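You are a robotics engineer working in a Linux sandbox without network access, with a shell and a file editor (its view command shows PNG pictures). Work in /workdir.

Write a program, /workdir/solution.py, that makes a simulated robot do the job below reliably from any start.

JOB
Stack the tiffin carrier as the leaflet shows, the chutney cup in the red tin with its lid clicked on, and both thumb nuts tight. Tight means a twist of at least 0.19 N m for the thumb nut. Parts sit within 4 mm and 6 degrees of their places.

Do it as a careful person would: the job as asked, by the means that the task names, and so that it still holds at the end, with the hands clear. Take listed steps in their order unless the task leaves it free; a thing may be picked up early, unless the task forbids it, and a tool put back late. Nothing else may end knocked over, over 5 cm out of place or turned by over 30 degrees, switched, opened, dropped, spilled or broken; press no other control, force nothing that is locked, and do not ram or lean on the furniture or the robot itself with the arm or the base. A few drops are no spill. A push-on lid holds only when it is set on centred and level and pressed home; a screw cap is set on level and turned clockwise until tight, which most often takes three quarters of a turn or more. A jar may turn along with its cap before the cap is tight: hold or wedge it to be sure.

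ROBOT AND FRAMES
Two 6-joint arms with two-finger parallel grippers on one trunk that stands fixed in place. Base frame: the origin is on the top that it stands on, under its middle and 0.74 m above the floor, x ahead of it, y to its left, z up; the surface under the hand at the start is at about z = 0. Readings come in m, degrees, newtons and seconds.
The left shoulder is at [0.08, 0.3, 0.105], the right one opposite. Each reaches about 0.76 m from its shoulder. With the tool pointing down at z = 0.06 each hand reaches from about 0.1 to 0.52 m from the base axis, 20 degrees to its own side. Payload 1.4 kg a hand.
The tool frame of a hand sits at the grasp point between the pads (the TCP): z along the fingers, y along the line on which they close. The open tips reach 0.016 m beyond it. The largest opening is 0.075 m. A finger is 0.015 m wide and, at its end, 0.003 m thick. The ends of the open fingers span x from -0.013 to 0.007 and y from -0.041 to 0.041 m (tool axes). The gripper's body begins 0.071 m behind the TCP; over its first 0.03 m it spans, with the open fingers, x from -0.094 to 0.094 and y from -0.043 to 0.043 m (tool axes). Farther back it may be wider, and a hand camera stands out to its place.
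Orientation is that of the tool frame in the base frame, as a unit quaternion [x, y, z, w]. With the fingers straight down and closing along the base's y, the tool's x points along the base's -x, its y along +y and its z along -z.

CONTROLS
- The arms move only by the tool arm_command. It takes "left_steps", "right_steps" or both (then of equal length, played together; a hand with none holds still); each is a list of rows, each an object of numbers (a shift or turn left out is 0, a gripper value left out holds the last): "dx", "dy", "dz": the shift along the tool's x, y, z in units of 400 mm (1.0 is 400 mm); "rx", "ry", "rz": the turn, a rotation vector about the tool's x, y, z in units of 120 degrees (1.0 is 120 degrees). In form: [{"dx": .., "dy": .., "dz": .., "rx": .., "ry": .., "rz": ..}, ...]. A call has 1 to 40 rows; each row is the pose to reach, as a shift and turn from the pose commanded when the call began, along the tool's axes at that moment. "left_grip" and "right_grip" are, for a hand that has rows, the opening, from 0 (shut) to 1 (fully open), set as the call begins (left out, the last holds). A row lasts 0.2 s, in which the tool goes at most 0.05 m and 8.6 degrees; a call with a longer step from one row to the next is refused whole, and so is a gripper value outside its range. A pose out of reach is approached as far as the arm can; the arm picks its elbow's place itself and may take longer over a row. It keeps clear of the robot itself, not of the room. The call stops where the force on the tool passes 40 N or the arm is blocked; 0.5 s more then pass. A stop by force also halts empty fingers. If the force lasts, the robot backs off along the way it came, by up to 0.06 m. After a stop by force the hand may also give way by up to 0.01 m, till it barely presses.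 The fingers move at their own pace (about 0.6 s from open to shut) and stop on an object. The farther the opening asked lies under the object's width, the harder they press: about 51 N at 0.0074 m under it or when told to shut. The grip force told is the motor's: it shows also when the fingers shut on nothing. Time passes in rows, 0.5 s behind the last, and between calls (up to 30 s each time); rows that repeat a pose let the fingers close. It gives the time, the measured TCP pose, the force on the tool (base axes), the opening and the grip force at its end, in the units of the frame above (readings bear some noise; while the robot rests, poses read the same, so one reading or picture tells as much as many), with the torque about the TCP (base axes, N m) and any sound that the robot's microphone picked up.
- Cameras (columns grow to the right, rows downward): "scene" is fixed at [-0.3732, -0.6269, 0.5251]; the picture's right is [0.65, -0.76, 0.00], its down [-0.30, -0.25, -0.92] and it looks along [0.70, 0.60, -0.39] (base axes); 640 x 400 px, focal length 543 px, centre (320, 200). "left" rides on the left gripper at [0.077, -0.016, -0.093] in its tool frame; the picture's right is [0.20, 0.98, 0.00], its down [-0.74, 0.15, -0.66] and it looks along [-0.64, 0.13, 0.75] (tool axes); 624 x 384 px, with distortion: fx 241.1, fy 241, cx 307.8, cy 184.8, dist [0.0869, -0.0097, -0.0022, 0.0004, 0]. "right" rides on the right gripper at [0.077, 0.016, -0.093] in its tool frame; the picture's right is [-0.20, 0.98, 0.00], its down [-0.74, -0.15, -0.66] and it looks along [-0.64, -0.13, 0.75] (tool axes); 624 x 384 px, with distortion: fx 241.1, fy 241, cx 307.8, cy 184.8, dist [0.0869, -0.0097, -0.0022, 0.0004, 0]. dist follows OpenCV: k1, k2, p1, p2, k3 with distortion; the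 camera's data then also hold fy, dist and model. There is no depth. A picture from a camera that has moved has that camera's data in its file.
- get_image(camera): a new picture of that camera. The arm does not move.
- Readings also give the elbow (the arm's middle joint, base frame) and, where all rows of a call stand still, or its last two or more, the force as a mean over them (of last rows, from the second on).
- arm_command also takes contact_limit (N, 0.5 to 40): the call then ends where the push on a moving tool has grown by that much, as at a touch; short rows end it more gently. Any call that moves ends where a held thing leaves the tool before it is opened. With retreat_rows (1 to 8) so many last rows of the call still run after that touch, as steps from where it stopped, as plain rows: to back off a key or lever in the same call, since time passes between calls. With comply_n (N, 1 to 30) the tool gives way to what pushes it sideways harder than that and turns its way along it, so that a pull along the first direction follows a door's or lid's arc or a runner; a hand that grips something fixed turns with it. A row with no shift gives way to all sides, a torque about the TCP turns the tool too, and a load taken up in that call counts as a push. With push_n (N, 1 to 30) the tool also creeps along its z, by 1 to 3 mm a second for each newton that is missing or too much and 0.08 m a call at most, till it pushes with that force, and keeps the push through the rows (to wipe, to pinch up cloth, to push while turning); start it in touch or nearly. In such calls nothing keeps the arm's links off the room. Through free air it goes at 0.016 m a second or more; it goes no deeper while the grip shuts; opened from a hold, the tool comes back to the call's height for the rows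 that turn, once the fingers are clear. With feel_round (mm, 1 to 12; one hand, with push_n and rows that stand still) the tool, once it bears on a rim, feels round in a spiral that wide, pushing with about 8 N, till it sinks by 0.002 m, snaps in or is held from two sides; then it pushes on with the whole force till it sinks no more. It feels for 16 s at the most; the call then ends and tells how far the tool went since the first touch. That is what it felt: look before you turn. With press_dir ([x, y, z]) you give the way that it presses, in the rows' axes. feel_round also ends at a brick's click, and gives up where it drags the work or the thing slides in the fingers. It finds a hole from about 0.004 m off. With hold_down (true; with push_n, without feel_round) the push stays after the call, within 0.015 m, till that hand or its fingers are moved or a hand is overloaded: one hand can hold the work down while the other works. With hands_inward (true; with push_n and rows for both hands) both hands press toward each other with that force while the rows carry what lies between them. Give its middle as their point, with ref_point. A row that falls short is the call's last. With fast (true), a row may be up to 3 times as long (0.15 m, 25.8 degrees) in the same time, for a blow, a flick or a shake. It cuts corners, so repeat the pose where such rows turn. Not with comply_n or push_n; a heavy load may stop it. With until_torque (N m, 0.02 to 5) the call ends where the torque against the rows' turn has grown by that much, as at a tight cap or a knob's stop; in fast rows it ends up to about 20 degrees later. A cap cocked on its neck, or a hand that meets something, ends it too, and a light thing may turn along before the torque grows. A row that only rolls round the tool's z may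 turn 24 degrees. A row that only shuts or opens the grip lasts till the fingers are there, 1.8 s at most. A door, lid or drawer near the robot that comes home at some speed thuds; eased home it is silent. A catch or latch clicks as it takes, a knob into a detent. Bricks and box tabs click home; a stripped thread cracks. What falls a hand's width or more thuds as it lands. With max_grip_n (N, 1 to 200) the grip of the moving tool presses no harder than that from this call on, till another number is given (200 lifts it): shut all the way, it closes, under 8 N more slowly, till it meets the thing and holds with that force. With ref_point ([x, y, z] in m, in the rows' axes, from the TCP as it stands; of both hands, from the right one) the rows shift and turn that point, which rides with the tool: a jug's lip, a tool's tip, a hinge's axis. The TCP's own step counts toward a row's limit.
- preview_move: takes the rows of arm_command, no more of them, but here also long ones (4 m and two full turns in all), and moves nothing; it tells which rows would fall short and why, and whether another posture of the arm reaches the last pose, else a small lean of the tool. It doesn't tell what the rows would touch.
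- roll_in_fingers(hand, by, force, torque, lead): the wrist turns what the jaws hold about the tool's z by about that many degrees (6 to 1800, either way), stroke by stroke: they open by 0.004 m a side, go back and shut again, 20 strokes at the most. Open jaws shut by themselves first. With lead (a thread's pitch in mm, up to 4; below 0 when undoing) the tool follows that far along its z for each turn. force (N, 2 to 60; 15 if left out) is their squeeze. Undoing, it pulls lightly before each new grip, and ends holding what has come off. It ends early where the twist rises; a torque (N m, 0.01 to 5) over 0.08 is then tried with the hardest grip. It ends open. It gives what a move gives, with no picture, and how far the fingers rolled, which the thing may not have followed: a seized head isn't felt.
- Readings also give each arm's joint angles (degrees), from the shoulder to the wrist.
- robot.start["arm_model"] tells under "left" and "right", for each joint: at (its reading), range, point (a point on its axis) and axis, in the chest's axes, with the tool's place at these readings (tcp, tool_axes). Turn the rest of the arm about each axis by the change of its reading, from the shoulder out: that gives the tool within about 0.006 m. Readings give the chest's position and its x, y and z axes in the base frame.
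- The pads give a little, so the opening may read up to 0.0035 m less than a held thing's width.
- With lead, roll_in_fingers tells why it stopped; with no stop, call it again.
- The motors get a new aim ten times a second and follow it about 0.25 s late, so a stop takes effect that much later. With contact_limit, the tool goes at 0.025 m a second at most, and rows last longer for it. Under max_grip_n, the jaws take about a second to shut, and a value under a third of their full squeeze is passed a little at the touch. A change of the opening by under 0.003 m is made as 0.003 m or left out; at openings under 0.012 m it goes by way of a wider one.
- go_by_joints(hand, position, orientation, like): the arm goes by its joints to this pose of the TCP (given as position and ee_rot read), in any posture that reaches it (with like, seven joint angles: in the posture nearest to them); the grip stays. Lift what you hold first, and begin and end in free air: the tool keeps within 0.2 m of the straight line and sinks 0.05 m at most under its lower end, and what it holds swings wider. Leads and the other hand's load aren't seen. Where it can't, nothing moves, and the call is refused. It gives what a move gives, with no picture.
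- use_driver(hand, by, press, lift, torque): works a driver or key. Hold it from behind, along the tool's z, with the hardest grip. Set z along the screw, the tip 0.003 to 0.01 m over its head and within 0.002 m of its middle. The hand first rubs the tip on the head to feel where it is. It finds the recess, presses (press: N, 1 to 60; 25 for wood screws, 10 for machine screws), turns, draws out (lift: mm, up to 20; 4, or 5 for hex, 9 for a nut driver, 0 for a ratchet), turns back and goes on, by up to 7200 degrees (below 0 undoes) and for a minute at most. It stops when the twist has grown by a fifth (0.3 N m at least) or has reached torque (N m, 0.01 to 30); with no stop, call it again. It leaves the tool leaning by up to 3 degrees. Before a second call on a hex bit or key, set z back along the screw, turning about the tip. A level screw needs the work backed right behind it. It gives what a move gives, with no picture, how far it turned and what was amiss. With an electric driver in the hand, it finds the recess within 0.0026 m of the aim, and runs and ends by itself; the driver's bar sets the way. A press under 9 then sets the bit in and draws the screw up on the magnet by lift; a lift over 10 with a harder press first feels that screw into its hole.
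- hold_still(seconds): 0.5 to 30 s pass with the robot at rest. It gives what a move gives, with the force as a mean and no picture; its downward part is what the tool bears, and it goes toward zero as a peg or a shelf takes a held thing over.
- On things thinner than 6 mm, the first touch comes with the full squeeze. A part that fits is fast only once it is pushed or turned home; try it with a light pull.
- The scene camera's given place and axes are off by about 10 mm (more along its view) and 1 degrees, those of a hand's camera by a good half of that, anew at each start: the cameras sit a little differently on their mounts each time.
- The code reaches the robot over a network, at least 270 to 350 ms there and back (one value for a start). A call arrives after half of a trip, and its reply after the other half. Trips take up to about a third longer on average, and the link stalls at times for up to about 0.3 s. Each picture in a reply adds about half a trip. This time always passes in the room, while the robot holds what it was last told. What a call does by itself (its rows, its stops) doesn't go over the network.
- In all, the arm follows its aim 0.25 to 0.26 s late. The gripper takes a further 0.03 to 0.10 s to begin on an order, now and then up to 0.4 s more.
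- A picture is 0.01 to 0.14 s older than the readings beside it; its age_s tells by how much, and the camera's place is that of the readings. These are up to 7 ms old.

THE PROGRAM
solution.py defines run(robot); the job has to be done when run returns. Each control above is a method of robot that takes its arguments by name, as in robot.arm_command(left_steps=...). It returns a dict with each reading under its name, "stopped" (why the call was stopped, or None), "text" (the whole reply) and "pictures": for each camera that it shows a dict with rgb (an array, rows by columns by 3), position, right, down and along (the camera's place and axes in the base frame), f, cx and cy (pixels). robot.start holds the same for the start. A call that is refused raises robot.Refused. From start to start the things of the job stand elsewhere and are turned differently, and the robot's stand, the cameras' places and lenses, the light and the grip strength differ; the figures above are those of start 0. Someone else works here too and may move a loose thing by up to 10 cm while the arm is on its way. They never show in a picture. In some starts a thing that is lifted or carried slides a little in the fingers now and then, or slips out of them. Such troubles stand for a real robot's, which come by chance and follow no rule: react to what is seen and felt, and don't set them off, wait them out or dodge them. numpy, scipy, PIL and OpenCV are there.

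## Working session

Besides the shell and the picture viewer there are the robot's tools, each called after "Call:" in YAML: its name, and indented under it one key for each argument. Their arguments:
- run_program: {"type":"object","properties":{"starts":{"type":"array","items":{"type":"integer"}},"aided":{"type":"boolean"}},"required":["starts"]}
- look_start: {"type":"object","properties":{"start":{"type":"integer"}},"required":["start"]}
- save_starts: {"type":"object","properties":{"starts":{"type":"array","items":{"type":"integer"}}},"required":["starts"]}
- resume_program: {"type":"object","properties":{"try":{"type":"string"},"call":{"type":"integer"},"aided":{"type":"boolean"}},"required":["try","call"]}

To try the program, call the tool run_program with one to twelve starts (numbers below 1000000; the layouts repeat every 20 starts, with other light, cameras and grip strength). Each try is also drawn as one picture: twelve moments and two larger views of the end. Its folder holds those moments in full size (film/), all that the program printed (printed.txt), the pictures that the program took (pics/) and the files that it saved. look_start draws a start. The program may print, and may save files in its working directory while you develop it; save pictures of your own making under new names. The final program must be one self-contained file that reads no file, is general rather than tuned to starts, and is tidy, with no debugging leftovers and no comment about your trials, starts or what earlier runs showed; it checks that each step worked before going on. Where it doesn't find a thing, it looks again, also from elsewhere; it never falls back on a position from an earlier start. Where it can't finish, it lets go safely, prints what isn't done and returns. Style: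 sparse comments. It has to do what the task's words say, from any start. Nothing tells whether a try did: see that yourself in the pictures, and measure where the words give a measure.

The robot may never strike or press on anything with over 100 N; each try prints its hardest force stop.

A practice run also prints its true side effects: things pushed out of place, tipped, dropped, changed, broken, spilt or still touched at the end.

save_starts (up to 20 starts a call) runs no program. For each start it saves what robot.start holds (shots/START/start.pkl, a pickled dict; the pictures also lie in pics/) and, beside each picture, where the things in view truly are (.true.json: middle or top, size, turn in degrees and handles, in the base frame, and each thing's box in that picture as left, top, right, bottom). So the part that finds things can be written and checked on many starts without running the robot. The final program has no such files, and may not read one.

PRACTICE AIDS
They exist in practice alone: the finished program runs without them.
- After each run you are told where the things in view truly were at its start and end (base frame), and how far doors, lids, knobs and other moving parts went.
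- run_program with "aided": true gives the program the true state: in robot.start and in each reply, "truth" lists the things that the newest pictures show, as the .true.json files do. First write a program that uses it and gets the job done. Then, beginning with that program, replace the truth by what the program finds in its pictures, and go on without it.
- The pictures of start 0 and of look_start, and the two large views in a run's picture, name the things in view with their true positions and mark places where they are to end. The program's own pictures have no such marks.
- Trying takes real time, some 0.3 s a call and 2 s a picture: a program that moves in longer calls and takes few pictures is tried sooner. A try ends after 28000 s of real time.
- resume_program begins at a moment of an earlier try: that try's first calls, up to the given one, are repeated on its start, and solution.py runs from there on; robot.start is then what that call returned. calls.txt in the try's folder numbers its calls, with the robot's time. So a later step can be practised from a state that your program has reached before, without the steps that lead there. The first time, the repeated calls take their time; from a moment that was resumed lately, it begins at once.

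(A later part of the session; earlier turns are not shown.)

```bash
cd /workdir; sed -n 1960,2430p solution.py
```

```text
            again = max(step.tried[arm.side] - 1, 0)
            best = (cost + RANDOM.uniform(0, again, cost.shape)).argmin()
            options.append((cost.flat[best] + again, cost.flat[best], arm, step.hold.poses.reshape(-1, 4, 4)[best]))
        return min(options, key=lambda option: option[0])[1:]

    def berths(self, thing):
        """Poses in which a thing can be set down where things have lain, and how ill each suits for taking it again."""
        others = [other for other in self.scene.loose() if other is not thing]
        spots = [spot for spot, radius in self.scene.homes.items() if radius >= thing.radius
                 and all(norm(other.pose()[:2, 3] - spot) > other.radius + thing.radius + 0.01 for other in others)]
        spots = sorted(spots, key=lambda spot: norm(np.subtract(spot, (0.33, 0))))[:4]
        poses = np.reshape([standing(*spot, TRAY, yaw) @ rest
                            for spot in spots for yaw in range(0, 360, 30) for rest in thing.rests], (-1, 4, 4))
        tight = self.scene.room(placed(thing.balls, raised(poses, 0.012)), [thing]).min(1) < 0.004
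        remote = ((poses[:, :2, 3] - (0.33, 0)) ** 2).sum(1) / 0.25 ** 2
        return poses, 3 * (1 - poses[:, :3, 2] @ (-0.3, 0, 1)) + remote + 10 * tight

    def relay(self, step):
        """The cost, arm and hold to move a thing that lies badly to a better berth."""
        (berths, unfit), options = self.berths(step.thing), []
        for arm in self.arms:
            take = self.taking(arm, step).ravel()
            some = np.argsort(take + RANDOM.uniform(0, 3, take.shape))[:100]
            grasps = step.hold.poses.reshape(-1, 4, 4)[some]
            setting = unfit[:, None] + strain(arm, berths[:, None] @ grasps, 0.06, step.hold.loose, [step.thing])
            cost = take[some] + setting.min(0, initial=np.inf)
            options.append((cost.min(), arm, grasps[cost.argmin()]))
        return min(options, key=lambda option: option[0])

    def column(self, arm, low, height, opening):
        return arm.balls(arm.joints_for(raised(low, np.linspace(0, height, 5))), opening).reshape(-1, 4)

    def shaft(self, arm, step):
        return self.column(arm, step.tool(step.seat), step.top() - step.seat, step.hold.loose)

    def make_way(self, arm, top, column, opening=None):
        """Travel to the top of a column, after the other arm has left it and the way there."""
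        other = arm.other
        if apart(other.balls(other.q), column).min() > MARGIN + BERTH:
            with suppress(Blocked):
                return arm.travel(arm.joints_for(top), opening)
        other.travel(other.rest)
        arm.travel(arm.joints_for(top), opening)

    def pick(self, arm, step, grasp):
        thing, hold, lift = step.thing, step.hold, self.lift(step.thing)
        low, step.tried[arm.side] = thing.pose() @ grasp, step.tried[arm.side] + 1
        self.make_way(arm, raised(drawn_off(low, 0.03), lift - 0.03), self.column(arm, low, lift, hold.gape), hold.gape)
        thing.loosen(spread_of(1.5, 0, 0, 1.5 * thing.eared))
        if thing not in self.look(arm, self.scene.things) and (thing.misses or not thing.tumbled):
            thing.known = False
            raise Setback("the %s isn't where it was" % thing.name)
        for _ in range(3):
            if gap(low, thing.pose() @ grasp)[0] > 0.012:
                raise Setback("the %s has been moved" % thing.name)
            arm.settle(drawn_off(thing.pose() @ grasp, 0.03))
            self.look(arm, self.scene.things)
            if gap(arm.pose(), drawn_off(thing.pose() @ grasp, 0.03))[0] < 0.002:
                break
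        self.close_on(arm, step, grasp)
        arm.rise()
        self.watch(arm)

    def close_on(self, arm, step, grasp):
        thing, hold = step.thing, step.hold
        arm.slide(thing.pose() @ grasp, 0.03)
        arm.nudge(thing.pose() @ grasp, 0.0018)
        if gap(arm.pose(), thing.pose() @ grasp)[0] > 0.005:
            step.tried[arm.side] += 1
            raise Setback("the hand can't get to the %s" % thing.name)
        local = inv(arm.pose()) @ thing.pose()
        if not max(hold.width - 0.0035, EMPTY) < arm.grip(0, hold.force) < hold.width + 0.002:
            arm.grip(hold.gape)
            thing.loosen(spread_of(4, 2, 0, 4 * thing.eared))
            raise Setback("the fingers didn't get the %s" % thing.name)
        centred = shift(0, (inv(grasp) - local)[1, 3], 0) @ local
        thing.reset(arm.hand.tool, centred, spread_of(2, 2, 3, 3 if thing.eared else 0.3))

    def hand_over(self, giver, step):
        """Pass the thing to the other hand, which takes it the right way up; returns that hand."""
        taker, thing, hold = giver.other, step.thing, step.hold
        cost = np.minimum(self.placing(taker, step), 5) + (hold.awkward / 50) ** 2
        tool, grasp = meeting(giver, hold, np.where(hold.poses[..., 2, 2] < -0.4, cost, np.inf))
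        taker.travel(taker.rest)
        giver.travel(giver.joints_for(tool))
        self.watch(giver)
        taker.travel(taker.joints_for(backed(thing.pose() @ grasp, STAND_OFF)), hold.gape)
        for _ in range(4):
            seen = thing in self.look(taker)
            self.watch(giver)
            if seen and gap(taker.pose(), backed(thing.pose() @ grasp, 0.03))[0] < 0.002:
                break
            taker.settle(backed(thing.pose() @ grasp, 0.03))
        try:
            self.close_on(taker, step, grasp)
            giver.grip(hold.gape)
        finally:
            for arm in self.arms:
                if not arm.held():
                    arm.slide(backed(arm.pose(), STAND_OFF), 0.04)
        self.watch(taker)
        return taker

    def fetch(self, step):
        """Take the thing in a hold that can set it in place, by way of a better berth if it lies badly."""
        self.make_out(step.thing)
        for bearable in (4, 7, 12, np.inf):
            cost, arm, grasp = self.choose(step)
            if cost < bearable + 8 * step.thing.rolls():
                self.pick(arm, step, grasp)
                return arm
            cost, arm, grasp = self.relay(step)
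            if cost < bearable + 8:
                self.pick(arm, step, grasp)
                self.set_aside(arm, step)
        step.thing.known = False
        raise Setback("no hand can take the %s to its place" % step.thing.name)

    # ---- placing

    def set_aside(self, arm, step):
        thing = step.thing
        berths, unfit = self.berths(thing)
        cost = unfit + strain(arm, berths @ inv(thing.local), 0.06, step.hold.loose, [thing])
        if not np.isfinite(cost).any():
            raise Setback("there is no room to set the %s down" % thing.name)
        berth = berths[cost.argmin()]
        low = berth @ inv(thing.local)
        self.make_way(arm, raised(low, 0.06), self.column(arm, low, 0.06, step.hold.loose))
        self.watch(arm)
        arm.slide(raised(berth @ inv(thing.local), -0.002), 0.03)
        arm.grip(step.hold.loose)
        thing.reset(None, berth, spread_of(3, 2, 3, 3 * thing.eared))
        thing.tumbled = True
        arm.rise()
        if thing not in self.look(arm):
            thing.known = False
            raise Setback("the %s has rolled away" % thing.name)

    def bring(self, arm, step):
        cost = step.strain(arm, step.tool(step.seat, step.spins))
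        if np.isinf(cost.min()):
            raise Setback("the %s can't be set in place as it is held" % step.thing.name)
        step.spin = step.spins[cost.argmin()]
        self.make_way(arm, step.tool(step.top()), self.shaft(arm, step))

    def align(self, arm, step, height, tolerance, tries):
        for i in range(tries):
            arm.settle(step.tool(height))
            self.inspect(arm, step)
            beside, heights = step.offsets()
            if beside.max() < tolerance * (1 + 0.25 * i) and np.abs(heights - height).max() < 0.003:
                return

    def jostled(self, arm, step):
        """Look again after the thing may have touched its base."""
        step.thing.loosen(spread_of(1, 1.5, 2, 1))
        self.scene.frame.loosen(spread_of(1, 0, 0, 0.8))
        self.inspect(arm, step)

    def insert(self, arm, step):
        poised, frame = step.mouth + 0.005, self.scene.frame
        known = self.assist(arm, step, None)
        seen = self.inspect(arm, step)
        if not seen:
            frame.loosen(spread_of(15, 0, 0, 8))
            known = self.assist(arm, step, known)
            seen = self.inspect(arm, step)
        if not seen or step.offsets()[0].max() > 0.025:
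            self.regain()
            raise Setback("the %s isn't where it was" % step.base.name)
        if step.offsets()[0].max() > 0.004:
            self.align(arm, step, step.top(), 0.003, 4)
        arm.slide(step.tool(poised + 0.007), 0.04, 0)
        self.align(arm, step, poised, 0.0015, 2)
        for _ in range(3):
            known = self.assist(arm, step, known)
            self.inspect(arm, step)
            if step.offsets()[0].max() > 0.0006:
                self.align(arm, step, poised, 0.0006, 5)
            for depth in (0.012, 0.022):
                height = max(step.mouth - depth, step.seat - depth / 4)
                arm.slide(raised(arm.pose(), height - step.offsets()[1].mean()), 0.008)
                self.jostled(arm, step)
                beside, heights = step.offsets()
                if heights.max() < max(step.mouth - 0.006, step.seat + 0.002) and beside.max() < 0.005:
                    return
                if heights.max() > step.mouth - 0.001 or beside.max() > 0.005:
                    break
            arm.slide(raised(arm.pose(), poised + 0.002 - step.offsets()[1].min()), 0.02, 0)
            step.thing.loosen(spread_of(1, 1.5, 2, 1))
            frame.loosen(spread_of(1, 0, 0, 0.8))
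            self.align(arm, step, poised, 0.0015, 2)
        raise Setback("the %s doesn't go in" % step.thing.name)

    def lower(self, arm, step):
        if step.offsets()[1].mean() > step.seat + 0.016:
            arm.slide(step.tool(step.seat + 0.012), 0.04, 0)
        arm.slide(step.tool(step.seat - 0.003), 0.012)
        self.scene.frame.loosen(spread_of(2, 0, 0, 1.5))
        self.jostled(arm, step)

    def start_thread(self, arm, step):
        """Give the nut that is still in the hand a first turn, so that it takes the thread."""
        first = yaw_of(step.thing.pose())
        winder, headings = Winder(arm, step, inv(step.thing.local), first, first), first - np.arange(0, 95, 5.0)
        able = strain(arm, winder.poses(headings[1:]), step.top() - step.seat, NUT_OPEN, [step.thing]) < 6
        headings = headings[:np.cumprod(able).sum() + 1]
        swept = arm.balls(arm.joints_for(winder.poses(headings)), NUT_OPEN).reshape(-1, 4)
        if apart(arm.other.balls(arm.other.q), swept).min() < BERTH + 0.005:
            arm.other.travel(arm.other.rest)
        stroke({winder: headings[-1]}, None, 5, {winder: -0.002 * UP})
        self.scene.frame.loosen(spread_of(1.5, 0, 0, 1.5))

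    def release(self, arm, step):
        thing = step.thing
        arm.grip(NUT_OPEN if step.thread else step.hold.loose)
        thing.reset(step.base, step.nearest_seat(), spread_of(2, 3, 4, 1.5 * thing.eared))
        self.scene.frame.loosen(spread_of(1, 0, 0, 1))
        arm.slide(drawn_off(arm.pose(), min(0.028, step.top() - step.seat)), 0.05)
        self.look(arm)
        arm.rise()

    def press_cap(self, step):
        """Press on the middle of the cup's lid with shut fingers, harder each time, until it snaps."""
        cap, options = step.thing, []

        def touching(style):
            return shift(*apply(cap.pose(), (0, 0, CAP_HEIGHT))) @ style

        for arm in self.arms:
            heading = deg(np.arctan2(*(cap.pose()[:3, 3] - arm_root(arm.side))[1::-1]))
            styles = turn("z", heading) @ leaning(np.arange(10, 46, 5.0)) @ shift(*-FINGERTIP)
            cost = strain(arm, touching(styles), 0.06, 0.0, [cap]) + np.arange(len(styles)) * 0.2
            options.append((cost.min() + 3 * gap(arm.pose(), cap.pose())[0], arm, styles[cost.argmin()]))
        _, arm, style = min(options, key=lambda option: option[0])
        self.make_way(arm, raised(touching(style), 0.06), self.column(arm, touching(style), 0.06, 0.0), 0.0)
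        for force in (30, 42, 58):
            for _ in range(2):
                arm.settle(raised(touching(style), 0.008))
                self.look(arm)
            arm.slide(raised(touching(style), -0.001), 0.01)
            arm.press(force)
            cap.loosen(spread_of(1, 2, 2, 0))
            self.scene.frame.loosen(spread_of(1.5, 0, 0, 1))
            arm.slide(raised(arm.pose(), 0.012), 0.03)
            self.look(arm)
            if self.snapped():
                break
        arm.rise()

    def snapped(self):
        return any("snap" in arm.heard for arm in self.arms)

    def put(self, step):
        thing, scene = step.thing, self.scene
        scene.focus = [thing, step.base]
        if not scene.frame.known:
            self.search(scene.frame)
        if not thing.known:
            over_base = norm((thing.pose() - step.base.pose())[:2, 3]) < 0.1
            self.search(thing, [step.base.pose() @ step.nearest_seat(), thing.pose()] if over_base else [])
        if thing.held() or step.redo or not step.seated():
            arm = self.holder() or self.fetch(step)
            if step.from_below(inv(thing.local)):
                arm = self.hand_over(arm, step)
            self.bring(arm, step)
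            step.redo, arm.heard, arm.other.heard = False, "", ""
            self.insert(arm, step)
            if step.thread:
                self.start_thread(arm, step)
            else:
                self.lower(arm, step)
            self.release(arm, step)
        self.confirm(step)
        if thing is scene.cap and not self.snapped():
            self.press_cap(step)
            self.confirm(step)
            if not self.snapped():
                step.redo = True
                raise Setback("the cup's lid doesn't click")

    # ---- fastening

    def follow(self, arm):
        """Keep track of the carrier, which the hands may have shifted."""
        scene = self.scene
        for spread in (2, 8):
            scene.frame.loosen(spread_of(spread, 0, 0, spread))
            if len(self.look(arm, scene.stack()[-3:] + scene.nuts)) > 1:
                return
        raise Setback("the carrier is out of sight")

    def swing_back(self, winders, count):
        """Take the hands back to the start of their sweeps with open fingers, and look with each in its turn."""
        stroke({w: w.first for w in winders}, NUT_OPEN, 7.5)
        self.follow(winders[count % len(winders)].arm)

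    def shift_grip(self, winder, heading):
        winder.arm.grip(NUT_OPEN)
        self.follow(winder.arm)
        stroke({winder: heading}, None, 7.5)

    def put_back(self, winders):
        """Slide the carrier back to where it stood, with most of its weight borne by the nuts."""
        stroke({w: (w.first + w.last) / 2 for w in winders}, NUT_OPEN, 7.5)
        self.follow(winders[0].arm)
        shares = np.r_[np.zeros(6), np.linspace(0, 1, 10), np.ones(6)]
        lifts, aims = np.r_[0, 0, 0, 1, 2, np.full(13, 2.5), 1.5, 0.5, 0, 0], {}
        for w in winders:
            path = w.arm.joints_for(shift(*np.outer(w.way_home(), shares)) @ w.poses(w.heading()))
            aims[w.arm] = w.arm.aims(path - np.outer(lifts, w.arm.give(w.arm.q, -UP, np.zeros(3))))
        before, frame = [w.arm.pose()[:3, 3] for w in winders], self.scene.frame
        with suppress(Slipped):
            send(aims, NUT_CLASP)
        moved = np.mean([w.arm.pose()[:3, 3] for w in winders], 0) - np.mean(before, 0)
        frame.local = shift(*0.8 * moved * (1, 1, 0)) @ frame.local
        frame.loosen(spread_of(4, 0, 0, 6))
        for winder in winders:
            winder.arm.grip(NUT_OPEN)
        for arm in self.arms:
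            self.follow(arm)

    def run_down(self, winders):
        """Spin both nuts down to the handle with a light pinch."""
        for count in range(int(1.5 * 360 * winders[0].step.thread / THREAD_PITCH / winders[0].sweep)):
            high = [w for w in winders if w.height() > NUT_SEAT - 0.0002 and w.step.peak < SNUG]
            if not high:
                return
            if count % 3 == 2 and max(norm(w.way_home()) for w in winders) > 0.015:
                self.put_back(winders)
            self.swing_back(high, count)
            with suppress(Slipped):
                stroke({w: w.last for w in high}, NUT_PINCH, 6, {w: w.pull() - 0.0015 * UP * (count < 2) for w in high})
            for winder in high:
                winder.turned(0.95 * (winder.first - winder.heading()))
                winder.step.peak = winder.twist() * (winder.height() < NUT_SEAT + 0.001)
        if max(w.height() for w in winders) > NUT_SEAT + 0.003:
            raise Setback("a nut doesn't go down")

    def gauge_friction(self, winders):
        """Note what torque each arm reads as it turns with open fingers."""
        for winder in winders:
            winder.arm.grip(NUT_OPEN)
        self.swing_back(winders, 1)
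        readings = []
        for share in (0.3, 0.6, 0.9):
            stroke({w: w.first - share * w.sweep for w in winders}, None, 6)
            readings.append([w.twist() + w.friction for w in winders])
        for winder, friction in zip(winders, np.mean(readings, 0)):
            winder.friction = max(friction, 0.07)

    def tighten(self, winder, helper):
        """Turn a nut bit by bit until it is tight, while the helper holds the other; returns the angle that took."""
        helper.seize(8)
        surplus = went = 0.0
        for _ in range(int(1800 / winder.sweep)):
            if winder.heading() < winder.last + min(winder.sweep / 2, 30):
                self.shift_grip(winder, winder.first)
            winder.seize(200)
            for _ in range(int(winder.sweep / 6)):
                angle = winder.next_angle()
                if angle < 6:
                    break
                stroke({winder: winder.heading() - angle}, None, 5)
                winder.turned(0.9 * angle)
                winder.step.peak = max(winder.step.peak, winder.twist())
                surplus, went = surplus + max(winder.twist() - FIRM, 0), went + angle
                if surplus >= SURPLUS:
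                    return went
        raise Setback("a nut doesn't get tight")

    def fasten(self, steps):
        if self.attempt:
            self.regain()
        for step in steps:
            self.put(step)
        self.scene.focus = []
        first, second = winders = widest_sweeps(self.arms, steps, min(self.attempt, 3) / 10)
        poised = first.backed(0.035)
        self.make_way(first.arm, poised, self.column(first.arm, poised, 0, NUT_OPEN), NUT_OPEN)
        second.arm.travel(second.arm.joints_for(second.backed(0.035)), NUT_OPEN)
        for start, end in ((0.035, 0.018), (0.018, 0)):
            for arm in self.arms:
                self.follow(arm)
            plunge(winders, start, end)
        self.run_down(winders)
        self.gauge_friction(winders)
        turns = []
        while len(turns) < 4 or max(turns[-2:]) > 60:
            if len(turns) > 9:
                raise Setback("the nuts keep giving")
            turns.append(self.tighten(first, second))
            first, second = second, first
        for winder in winders:
            winder.arm.grip(NUT_OPEN)
        for arm in self.arms:
            self.follow(arm)
        stroke({w: (w.first + w.last) / 2 for w in winders}, None, 6)
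        plunge(winders, 0, 0.035)
        for arm in self.arms:
            self.follow(arm)
        if not all(step.seated() for step in self.steps[-4:]) or max(w.height() for w in winders) > NUT_SEAT + 0.0025:
            raise Setback("the nuts aren't down on the handle")

    # ---- seeing it through

    def recover(self, patience=1):
        """Get the hands clear; a thing that has been fumbled too often is set down to be taken afresh."""
        for arm in self.arms:
            if not arm.held() and arm.hand.opening > EMPTY and arm.reading[arm.side + "_grip_force"] > 2:
                arm.grip(arm.hand.opening + 0.012)
            with suppress(Setback):
                arm.rise()
        for step in self.steps:
            if step.thing.held():
                step.fumbles += 1
                if step.fumbles > patience:
                    self.set_aside(self.holder(), step)
                    step.fumbles = 0

    def holder(self):
        return next((arm for arm in self.arms if arm.held()), None)

    def persist(self, action, *arguments):
        """Repeat an action, from wherever the last attempt left things, until it has worked."""
        for attempt in range(10):
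            self.attempt = attempt
            try:
                if attempt:
                    self.recover()
                return action(*arguments)
            except (Setback, self.robot.Refused) as setback:
                reason = str(setback)
                print("Setback: %s." % reason)
        raise Unfinished(reason)

    def withdraw(self):
        self.recover(patience=0)
        for arm in sorted(self.arms, key=lambda arm: -arm.pose()[2, 3]):
            arm.travel(arm.rest)

    def run(self):
        tasks = [("setting the %s in place" % step.thing.name, self.put, step) for step in self.steps]
        tasks.append(("tightening the nuts", self.fasten, self.steps[-2:]))
        try:
            self.persist(self.survey)
            for thing in self.scene.things:
                if not thing.known:
                    with suppress(Unfinished):
                        self.persist(self.search, thing)
            while tasks:
                self.persist(*tasks[0][1:])
                del tasks[0]
            twists = tuple(step.peak for step in self.steps[-2:])
            print("The carrier is stacked, the cup's lid has clicked, and the nuts took %.2f and %.2f N m." % twists)
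        except Unfinished as reason:
            print("Stopped, since %s. Not done: %s." % (reason, ", ".join(task[0] for task in tasks)))
        try:
            self.persist(self.withdraw)
        except Unfinished as reason:
            print("The hands aren't back at rest, since %s." % reason)


def run(robot):
    Job(robot).run()
```

```bash
cd /workdir; sleep 570; grep -h "^L" tmp/allA.txt tmp/allB.txt | cut -c1-110
```

```text
L4 0-11 sim 1326s cpu 323s bump 0 nuts [(0.35), (0.37)] placed [1, 1, 1, 1, 1, 1, 1, 1, 1, 1] 
L17 0-11 sim 1537s cpu 325s bump -4 nuts [(0.41), (0.31)] placed [1, 1, 1, 1, 1, 1, 1, 1, 1, 1] 
L18 0-11 sim 1549s cpu 314s bump -4 nuts [(0.31), (0.34)] placed [1, 1, 1, 1, 1, 1, 1, 1, 1, 1]
L7 0-11 sim 1435s cpu 372s bump 0 nuts [(0.39), (0.29)] placed [1, 1, 1, 1, 1, 1, 1, 1, 1, 1] 
L8 0-11 sim 1507s cpu 347s bump -6 nuts [(0.4), (0.37)] placed [1, 1, 1, 1, 1, 1, 1, 1, 1, 1]
L10 0-11 sim 1335s cpu 286s bump 0 nuts [(0.35), (0.35)] placed [1, 1, 1, 1, 1, 1, 1, 1, 1, 1]
L11 0-11 sim 1418s cpu 311s bump 0 nuts [(0.41), (0.36)] placed [1, 1, 1, 1, 1, 1, 1, 1, 1, 1] 
L19 0-11 sim 1447s cpu 355s bump 0 nuts [(0.39), (0.35)] placed [1, 1, 1, 1, 1, 1, 1, 1, 1, 1]
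L12 0-11 sim 1409s cpu 300s bump -5 nuts [(0.38), (0.33)] placed [1, 1, 1, 1, 1, 1, 1, 1, 1, 1] 
L0 0-11 sim 1819s cpu 426s bump -6 nuts [(0.32), (0.37)] placed [1, 1, 1, 1, 1, 1, 1, 1, 1, 1] 
L1 0-11 sim 1559s cpu 384s bump -6 nuts [(0.39), (0.36)] placed [1, 1, 1, 1, 1, 1, 1, 1, 1, 1]
L2 0-11 sim 1287s cpu 312s bump 0 nuts [(0.38), (0.3)] placed [1, 1, 1, 1, 1, 1, 1, 1, 1, 1]
L3 0-11 sim 1384s cpu 261s bump 0 nuts [(0.41), (0.36)] placed [1, 1, 1, 1, 1, 1, 1, 1, 1, 1]
L5 0-11 sim 1370s cpu 283s bump 0 nuts [(0.32), (0.34)] placed [1, 1, 1, 1, 1, 1, 1, 1, 1, 1]
```

```bash
cd /workdir; sleep 570; grep -h "^L" tmp/allA.txt tmp/allB.txt | cut -c1-110
```

```text
L4 0-11 sim 1326s cpu 323s bump 0 nuts [(0.35), (0.37)] placed [1, 1, 1, 1, 1, 1, 1, 1, 1, 1] 
L17 0-11 sim 1537s cpu 325s bump -4 nuts [(0.41), (0.31)] placed [1, 1, 1, 1, 1, 1, 1, 1, 1, 1] 
L18 0-11 sim 1549s cpu 314s bump -4 nuts [(0.31), (0.34)] placed [1, 1, 1, 1, 1, 1, 1, 1, 1, 1]
L7 0-11 sim 1435s cpu 372s bump 0 nuts [(0.39), (0.29)] placed [1, 1, 1, 1, 1, 1, 1, 1, 1, 1] 
L8 0-11 sim 1507s cpu 347s bump -6 nuts [(0.4), (0.37)] placed [1, 1, 1, 1, 1, 1, 1, 1, 1, 1]
L10 0-11 sim 1335s cpu 286s bump 0 nuts [(0.35), (0.35)] placed [1, 1, 1, 1, 1, 1, 1, 1, 1, 1]
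L11 0-11 sim 1418s cpu 311s bump 0 nuts [(0.41), (0.36)] placed [1, 1, 1, 1, 1, 1, 1, 1, 1, 1] 
L13 0-11 sim 1326s cpu 289s bump 0 nuts [(0.37), (0.39)] placed [1, 1, 1, 1, 1, 1, 1, 1, 1, 1]
L14 0-11 sim 1427s cpu 333s bump -6 nuts [(0.35), (0.37)] placed [1, 1, 1, 1, 1, 1, 1, 1, 1, 1]
L19 0-11 sim 1447s cpu 355s bump 0 nuts [(0.39), (0.35)] placed [1, 1, 1, 1, 1, 1, 1, 1, 1, 1]
L12 0-11 sim 1409s cpu 300s bump -5 nuts [(0.38), (0.33)] placed [1, 1, 1, 1, 1, 1, 1, 1, 1, 1] 
L0 0-11 sim 1819s cpu 426s bump -6 nuts [(0.32), (0.37)] placed [1, 1, 1, 1, 1, 1, 1, 1, 1, 1] 
L1 0-11 sim 1559s cpu 384s bump -6 nuts [(0.39), (0.36)] placed [1, 1, 1, 1, 1, 1, 1, 1, 1, 1]
L2 0-11 sim 1287s cpu 312s bump 0 nuts [(0.38), (0.3)] placed [1, 1, 1, 1, 1, 1, 1, 1, 1, 1]
L3 0-11 sim 1384s cpu 261s bump 0 nuts [(0.41), (0.36)] placed [1, 1, 1, 1, 1, 1, 1, 1, 1, 1]
L5 0-11 sim 1370s cpu 283s bump 0 nuts [(0.32), (0.34)] placed [1, 1, 1, 1, 1, 1, 1, 1, 1, 1]
L6 0-11 sim 1296s cpu 301s bump 0 nuts [(0.35), (0.37)] placed [1, 1, 1, 1, 1, 1, 1, 1, 1, 1]
L9 0-11 sim 1369s cpu 312s bump 0 nuts [(0.37), (0.35)] placed [1, 1, 1, 1, 1, 1, 1, 1, 1, 1]
```

```bash
cd /workdir; sleep 480; cat tmp/allA.txt | tail -22; cat tmp/allB.txt | tail -22; ps aux | grep sim.py
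```

```text
L4 0-11 sim 1326s cpu 323s bump 0 nuts [(0.35), (0.37)] placed [1, 1, 1, 1, 1, 1, 1, 1, 1, 1] 
     relay blue tin [(1.58), (5.36)] 
     SIM landed blue tin [201.5 221.2 4. -119.9 0. ]
L17 0-11 sim 1537s cpu 325s bump -4 nuts [(0.41), (0.31)] placed [1, 1, 1, 1, 1, 1, 1, 1, 1, 1] 
     relay yellow tin [(inf), (0.87)] 
     SIM landed yellow tin [250.7 122.1 4. -149.9 0. ]
L18 0-11 sim 1549s cpu 314s bump -4 nuts [(0.31), (0.34)] placed [1, 1, 1, 1, 1, 1, 1, 1, 1, 1]
L7 0-11 sim 1435s cpu 372s bump 0 nuts [(0.39), (0.29)] placed [1, 1, 1, 1, 1, 1, 1, 1, 1, 1] 
     relay yellow tin [(inf), (1.21)] 
     SIM landed yellow tin [249.7 174.3 4. 90.1 0. ]
L8 0-11 sim 1507s cpu 347s bump -6 nuts [(0.4), (0.37)] placed [1, 1, 1, 1, 1, 1, 1, 1, 1, 1]
L10 0-11 sim 1335s cpu 286s bump 0 nuts [(0.35), (0.35)] placed [1, 1, 1, 1, 1, 1, 1, 1, 1, 1]
L11 0-11 sim 1418s cpu 311s bump 0 nuts [(0.41), (0.36)] placed [1, 1, 1, 1, 1, 1, 1, 1, 1, 1] 
     relay yellow tin [(9.26), (1.95)] 
     SIM landed yellow tin [250.2 -290.4 4. -89.8 0. ] 
     relay yellow tin [(9.19), (1.96)] 
     SIM landed yellow tin [250.4 -290.3 4. -89.8 0. ]
L13 0-11 sim 1326s cpu 289s bump 0 nuts [(0.37), (0.39)] placed [1, 1, 1, 1, 1, 1, 1, 1, 1, 1]
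L14 0-11 sim 1427s cpu 333s bump -6 nuts [(0.35), (0.37)] placed [1, 1, 1, 1, 1, 1, 1, 1, 1, 1]
L15 0-11 sim 1371s cpu 324s bump 0 nuts [(0.35), (0.32)] placed [1, 1, 1, 1, 1, 1, 1, 1, 1, 1]
L19 0-11 sim 1447s cpu 355s bump 0 nuts [(0.39), (0.35)] placed [1, 1, 1, 1, 1, 1, 1, 1, 1, 1]
L12 0-11 sim 1409s cpu 300s bump -5 nuts [(0.38), (0.33)] placed [1, 1, 1, 1, 1, 1, 1, 1, 1, 1] 
     relay handle [(17.43), (5.58)] 
     SIM landed handle [301.3 -290.2 4. 120.2 0. ]
Setback: the cup's lid doesn't click.
Setback: the cup's lid doesn't click.
Setback: the cup's lid doesn't click.
L0 0-11 sim 1819s cpu 426s bump -6 nuts [(0.32), (0.37)] placed [1, 1, 1, 1, 1, 1, 1, 1, 1, 1] 
     setback the cup's lid doesn't click 
     setback the cup's lid doesn't click 
     setback the cup's lid doesn't click
L1 0-11 sim 1559s cpu 384s bump -6 nuts [(0.39), (0.36)] placed [1, 1, 1, 1, 1, 1, 1, 1, 1, 1]
L2 0-11 sim 1287s cpu 312s bump 0 nuts [(0.38), (0.3)] placed [1, 1, 1, 1, 1, 1, 1, 1, 1, 1]
L3 0-11 sim 1384s cpu 261s bump 0 nuts [(0.41), (0.36)] placed [1, 1, 1, 1, 1, 1, 1, 1, 1, 1]
L5 0-11 sim 1370s cpu 283s bump 0 nuts [(0.32), (0.34)] placed [1, 1, 1, 1, 1, 1, 1, 1, 1, 1]
L6 0-11 sim 1296s cpu 301s bump 0 nuts [(0.35), (0.37)] placed [1, 1, 1, 1, 1, 1, 1, 1, 1, 1]
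L9 0-11 sim 1369s cpu 312s bump 0 nuts [(0.37), (0.35)] placed [1, 1, 1, 1, 1, 1, 1, 1, 1, 1]
L16 0-11 sim 1491s cpu 336s bump 0 nuts [(0.37), (0.35)] placed [1, 1, 1, 1, 1, 1, 1, 1, 1, 1]
agent    10840  0.0  0.0   4320  2644 ?        S    21:02   0:00 grep sim.py
```

```bash
cd /workdir; cp -r src src_024; python final.py; cp solution.py final_024.py; df -h . | tail -1; du -sh runs
```

```text
2426 lines; over 130: 0 over 120: 0 max 120
/dev/vda        252G  6.3G   75G   8% /
4.3G	runs
```

Call:
run_program:
  starts: [1004,1007,1008,1010]

```text
start 1004: the program ran to its end; ended at 1485 s after 599 calls; force stops 0; side effects: none; picture: runs/024_start1004/film.png
truly, at the start (base frame, m): tiffin frame middle [0.266, -0.07, 0.106], turned 79.0 degrees; green tiffin tin middle [0.342, -0.47, 0.028], turned -86.0 degrees; blue tiffin tin middle [0.198, 0.22, 0.028], turned -95.0 degrees; yellow tiffin tin middle [0.198, -0.292, 0.028], turned -93.0 degrees; red tiffin tin middle [0.342, 0.22, 0.028], turned -84.0 degrees; chutney cup middle [0.365, 0.085, 0.016], turned -90.0 degrees; tiffin lid middle [0.342, -0.292, 0.017], turned -94.0 degrees; tiffin handle middle [0.198, -0.47, 0.025], turned -82.0 degrees; chutney cup lid middle [0.294, 0.076, 0.009], turned 77.0 degrees; thumb nut middle [0.217, 0.113, 0.011], turned 170.0 degrees; thumb nut middle [0.142, 0.064, 0.011], turned -123.0 degrees; tiffin leaflet middle [0.54, 0.238, 0.133], turned -92.0 degrees; large tiffin tray middle [0.27, -0.38, 0.006], turned -90.0 degrees; small tiffin tray middle [0.27, 0.175, 0.006], turned -90.0 degrees
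truly, at the end (base frame, m): tiffin frame middle [0.266, -0.07, 0.106], turned 69.0 degrees; green tiffin tin middle [0.267, -0.07, 0.029], turned 68.0 degrees; blue tiffin tin middle [0.267, -0.071, 0.071], turned -111.0 degrees; yellow tiffin tin middle [0.266, -0.07, 0.113], turned 68.0 degrees; red tiffin tin middle [0.266, -0.07, 0.155], turned -112.0 degrees; tiffin lid middle [0.266, -0.07, 0.186], turned -111.0 degrees; tiffin handle middle [0.266, -0.071, 0.218], turned 69.0 degrees; thumb nut middle [0.243, -0.132, 0.209], turned -25.0 degrees; thumb nut middle [0.29, -0.009, 0.209], turned -37.0 degrees; large tiffin tray middle [0.27, -0.38, 0.006], turned -90.0 degrees; roti cloth middle [0.106, 0.631, 0.013], its own corners [[0.03, 0.636, 0.001], [0.106, 0.678, 0.001], [0.232, 0.682, 0.001], [0.119, 0.58, 0.001]], 30% lying open; small tiffin tray middle [0.27, 0.175, 0.006], turned -90.0 degrees; tiffin leaflet middle [0.54, 0.238, 0.133], turned -92.0 degrees
Setback: the yellow tin isn't where it was.
The carrier is stacked, the cup's lid has clicked, and the nuts took 0.41 and 0.38 N m.

start 1007: the program ran to its end; ended at 1881 s after 774 calls; force stops 0; side effects: none; picture: runs/024_start1007/film.png
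truly, at the start (base frame, m): tiffin frame middle [0.325, -0.129, 0.106], turned 149.0 degrees; green tiffin tin middle [0.392, -0.52, 0.028], turned -86.0 degrees; blue tiffin tin middle [0.248, 0.17, 0.028], turned -95.0 degrees; yellow tiffin tin middle [0.241, -0.383, 0.028], turned 78.0 degrees; red tiffin tin middle [0.392, 0.17, 0.028], turned -84.0 degrees; chutney cup middle [0.442, 0.03, 0.016], turned -26.0 degrees; tiffin lid middle [0.415, -0.351, 0.017], turned 179.0 degrees; tiffin handle middle [0.238, -0.548, 0.025], turned 137.0 degrees; chutney cup lid middle [0.335, 0.035, 0.009], turned -90.0 degrees; thumb nut middle [0.187, 0.02, 0.011], turned -168.0 degrees; large tiffin tray middle [0.32, -0.43, 0.006], turned -90.0 degrees; small tiffin tray middle [0.32, 0.125, 0.006], turned -90.0 degrees; tiffin leaflet middle [0.594, 0.117, 0.133], turned -91.0 degrees; roti cloth middle [0.156, 0.581, 0.013], its own corners [[0.08, 0.586, 0.001], [0.156, 0.628, 0.001], [0.282, 0.632, 0.001], [0.169, 0.53, 0.001]], 30% lying open
truly, at the end (base frame, m): tiffin frame middle [0.316, -0.126, 0.106], turned 132.0 degrees; green tiffin tin middle [0.317, -0.125, 0.029], turned -48.0 degrees; blue tiffin tin middle [0.316, -0.126, 0.071], turned -49.0 degrees; yellow tiffin tin middle [0.316, -0.127, 0.113], turned 132.0 degrees; red tiffin tin middle [0.317, -0.126, 0.155], turned -48.0 degrees; tiffin lid middle [0.317, -0.126, 0.185], turned -48.0 degrees; tiffin handle middle [0.314, -0.126, 0.218], turned 132.0 degrees; thumb nut middle [0.272, -0.077, 0.209], turned -18.0 degrees; thumb nut middle [0.36, -0.175, 0.209], turned -180.0 degrees; large tiffin tray middle [0.32, -0.43, 0.006], turned -90.0 degrees; roti cloth middle [0.156, 0.581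, 0.013], its own corners [[0.08, 0.586, 0.001], [0.156, 0.628, 0.001], [0.282, 0.632, 0.001], [0.169, 0.53, 0.001]], 30% lying open; small tiffin tray middle [0.322, 0.126, 0.006], turned -90.0 degrees
Setback: the hand can't get to the first thumb nut.
Setback: the fingers didn't get the second thumb nut.
Setback: the fingers didn't get the second thumb nut.
Setback: the hand can't get to the second thumb nut.
Setback: the hand can't get to the second thumb nut.
The carrier is stacked, the cup's lid has clicked, and the nuts took 0.43 and 0.34 N m.

start 1008: the program ran to its end; ended at 1671 s after 689 calls; force stops 0; side effects: none; picture: runs/024_start1008/film.png
truly, at the start (base frame, m): tiffin frame middle [0.393, -0.08, 0.106], turned -11.0 degrees; green tiffin tin middle [0.442, -0.47, 0.028], turned -86.0 degrees; blue tiffin tin middle [0.299, 0.236, 0.028], turned -98.0 degrees; yellow tiffin tin middle [0.298, -0.292, 0.028], turned -93.0 degrees; red tiffin tin middle [0.442, 0.22, 0.028], turned -84.0 degrees; chutney cup middle [0.465, 0.085, 0.016], turned -90.0 degrees; tiffin lid middle [0.442, -0.292, 0.017], turned -94.0 degrees; tiffin handle middle [0.321, -0.467, 0.025], turned -90.0 degrees; chutney cup lid middle [0.385, 0.085, 0.009], turned -90.0 degrees; thumb nut middle [0.327, 0.123, 0.011], turned 138.0 degrees; thumb nut middle [0.263, 0.085, 0.011], turned -90.0 degrees; large tiffin tray middle [0.37, -0.38, 0.006], turned -90.0 degrees; small tiffin tray middle [0.37, 0.175, 0.006], turned -90.0 degrees; tiffin leaflet middle [0.639, 0.197, 0.133], turned -91.0 degrees; roti cloth middle [0.206, 0.631, 0.013], its own corners [[0.13, 0.636, 0.001], [0.206, 0.678, 0.001], [0.332, 0.682, 0.001], [0.219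, 0.58, 0.001]], 30% lying open
truly, at the end (base frame, m): tiffin frame middle [0.372, -0.074, 0.106], turned -21.0 degrees; green tiffin tin middle [0.373, -0.073, 0.029], turned -22.0 degrees; blue tiffin tin middle [0.373, -0.074, 0.071], turned 158.0 degrees; yellow tiffin tin middle [0.372, -0.073, 0.113], turned -21.0 degrees; red tiffin tin middle [0.373, -0.073, 0.155], turned 158.0 degrees; tiffin lid middle [0.372, -0.073, 0.186], turned -22.0 degrees; tiffin handle middle [0.371, -0.074, 0.218], turned -22.0 degrees; thumb nut middle [0.31, -0.05, 0.209], turned -14.0 degrees; thumb nut middle [0.433, -0.098, 0.209], turned -128.0 degrees; large tiffin tray middle [0.37, -0.38, 0.006], turned -90.0 degrees; roti cloth middle [0.206, 0.631, 0.013], its own corners [[0.13, 0.636, 0.001], [0.206, 0.678, 0.001], [0.332, 0.682, 0.001], [0.219, 0.58, 0.001]], 30% lying open; small tiffin tray middle [0.37, 0.175, 0.006], turned -90.0 degrees
The carrier is stacked, the cup's lid has clicked, and the nuts took 0.37 and 0.30 N m.

start 1010: the program ran to its end; ended at 1784 s after 733 calls; force stops 0; side effects: none; picture: runs/024_start1010/film.png
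truly, at the start (base frame, m): tiffin frame middle [0.399, -0.034, 0.106], turned 92.0 degrees; green tiffin tin middle [0.442, -0.42, 0.028], turned -86.0 degrees; blue tiffin tin middle [0.298, 0.27, 0.028], turned -95.0 degrees; yellow tiffin tin middle [0.298, -0.242, 0.028], turned -93.0 degrees; red tiffin tin middle [0.442, 0.27, 0.028], turned -84.0 degrees; chutney cup middle [0.465, 0.135, 0.016], turned -90.0 degrees; tiffin lid middle [0.464, -0.258, 0.017], turned -12.0 degrees; tiffin handle middle [0.314, -0.413, 0.025], turned -57.0 degrees; chutney cup lid middle [0.385, 0.135, 0.009], turned -90.0 degrees; thumb nut middle [0.32, 0.135, 0.011], turned -90.0 degrees; thumb nut middle [0.24, 0.144, 0.011], turned -145.0 degrees; large tiffin tray middle [0.37, -0.33, 0.006], turned -90.0 degrees; small tiffin tray middle [0.37, 0.225, 0.006], turned -90.0 degrees; tiffin leaflet middle [0.641, 0.329, 0.133], turned -90.0 degrees; roti cloth middle [0.206, 0.681, 0.013], its own corners [[0.13, 0.686, 0.001], [0.206, 0.728, 0.001], [0.332, 0.732, 0.001], [0.219, 0.63, 0.001]], 30% lying open
truly, at the end (base frame, m): tiffin frame middle [0.41, -0.033, 0.106], turned 76.0 degrees; green tiffin tin middle [0.409, -0.032, 0.029], turned -104.0 degrees; blue tiffin tin middle [0.41, -0.034, 0.071], turned -104.0 degrees; yellow tiffin tin middle [0.411, -0.032, 0.113], turned -104.0 degrees; red tiffin tin middle [0.41, -0.034, 0.155], turned -104.0 degrees; tiffin lid middle [0.411, -0.033, 0.186], turned -104.0 degrees; tiffin handle middle [0.411, -0.034, 0.218], turned 76.0 degrees; thumb nut middle [0.394, -0.097, 0.209], turned -70.0 degrees; thumb nut middle [0.426, 0.031, 0.209], turned 99.0 degrees; large tiffin tray middle [0.37, -0.33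, 0.006], turned -90.0 degrees; roti cloth middle [0.206, 0.681, 0.013], its own corners [[0.13, 0.686, 0.001], [0.206, 0.728, 0.001], [0.332, 0.732, 0.001], [0.219, 0.63, 0.001]], 30% lying open; small tiffin tray middle [0.373, 0.225, 0.006], turned -90.0 degrees
Setback: the yellow tin has been moved.
Setback: the hand can't get to the second thumb nut.
Setback: the hand can't get to the second thumb nut.
Setback: the fingers didn't get the second thumb nut.
Setback: the fingers didn't get the second thumb nut.
The carrier is stacked, the cup's lid has clicked, and the nuts took 0.33 and 0.36 N m.
```

```bash
cd /workdir; ls runs | tail -6; cmp solution.py final_024.py && echo same; for s in 1004 1007 1008 1010; do echo == $s; cat runs/024_start$s/printed.txt; ls runs/024_start$s; done
```

```text
999_start3
999_start4
999_start5
999_start6
999_start7
999_start8
same
== 1004
Setback: the yellow tin isn't where it was.
The carrier is stacked, the cup's lid has clicked, and the nuts took 0.41 and 0.38 N m.
calls.txt
film
film.png
pics
printed.txt
solution.py
== 1007
Setback: the hand can't get to the first thumb nut.
Setback: the fingers didn't get the second thumb nut.
Setback: the fingers didn't get the second thumb nut.
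Setback: the hand can't get to the second thumb nut.
Setback: the hand can't get to the second thumb nut.
The carrier is stacked, the cup's lid has clicked, and the nuts took 0.43 and 0.34 N m.
calls.txt
film
film.png
pics
printed.txt
solution.py
== 1008
The carrier is stacked, the cup's lid has clicked, and the nuts took 0.37 and 0.30 N m.
calls.txt
film
film.png
pics
printed.txt
solution.py
== 1010
Setback: the yellow tin has been moved.
Setback: the hand can't get to the second thumb nut.
Setback: the hand can't get to the second thumb nut.
Setback: the fingers didn't get the second thumb nut.
Setback: the fingers didn't get the second thumb nut.
The carrier is stacked, the cup's lid has clicked, and the nuts took 0.33 and 0.36 N m.
calls.txt
film
film.png
pics
printed.txt
solution.py
```

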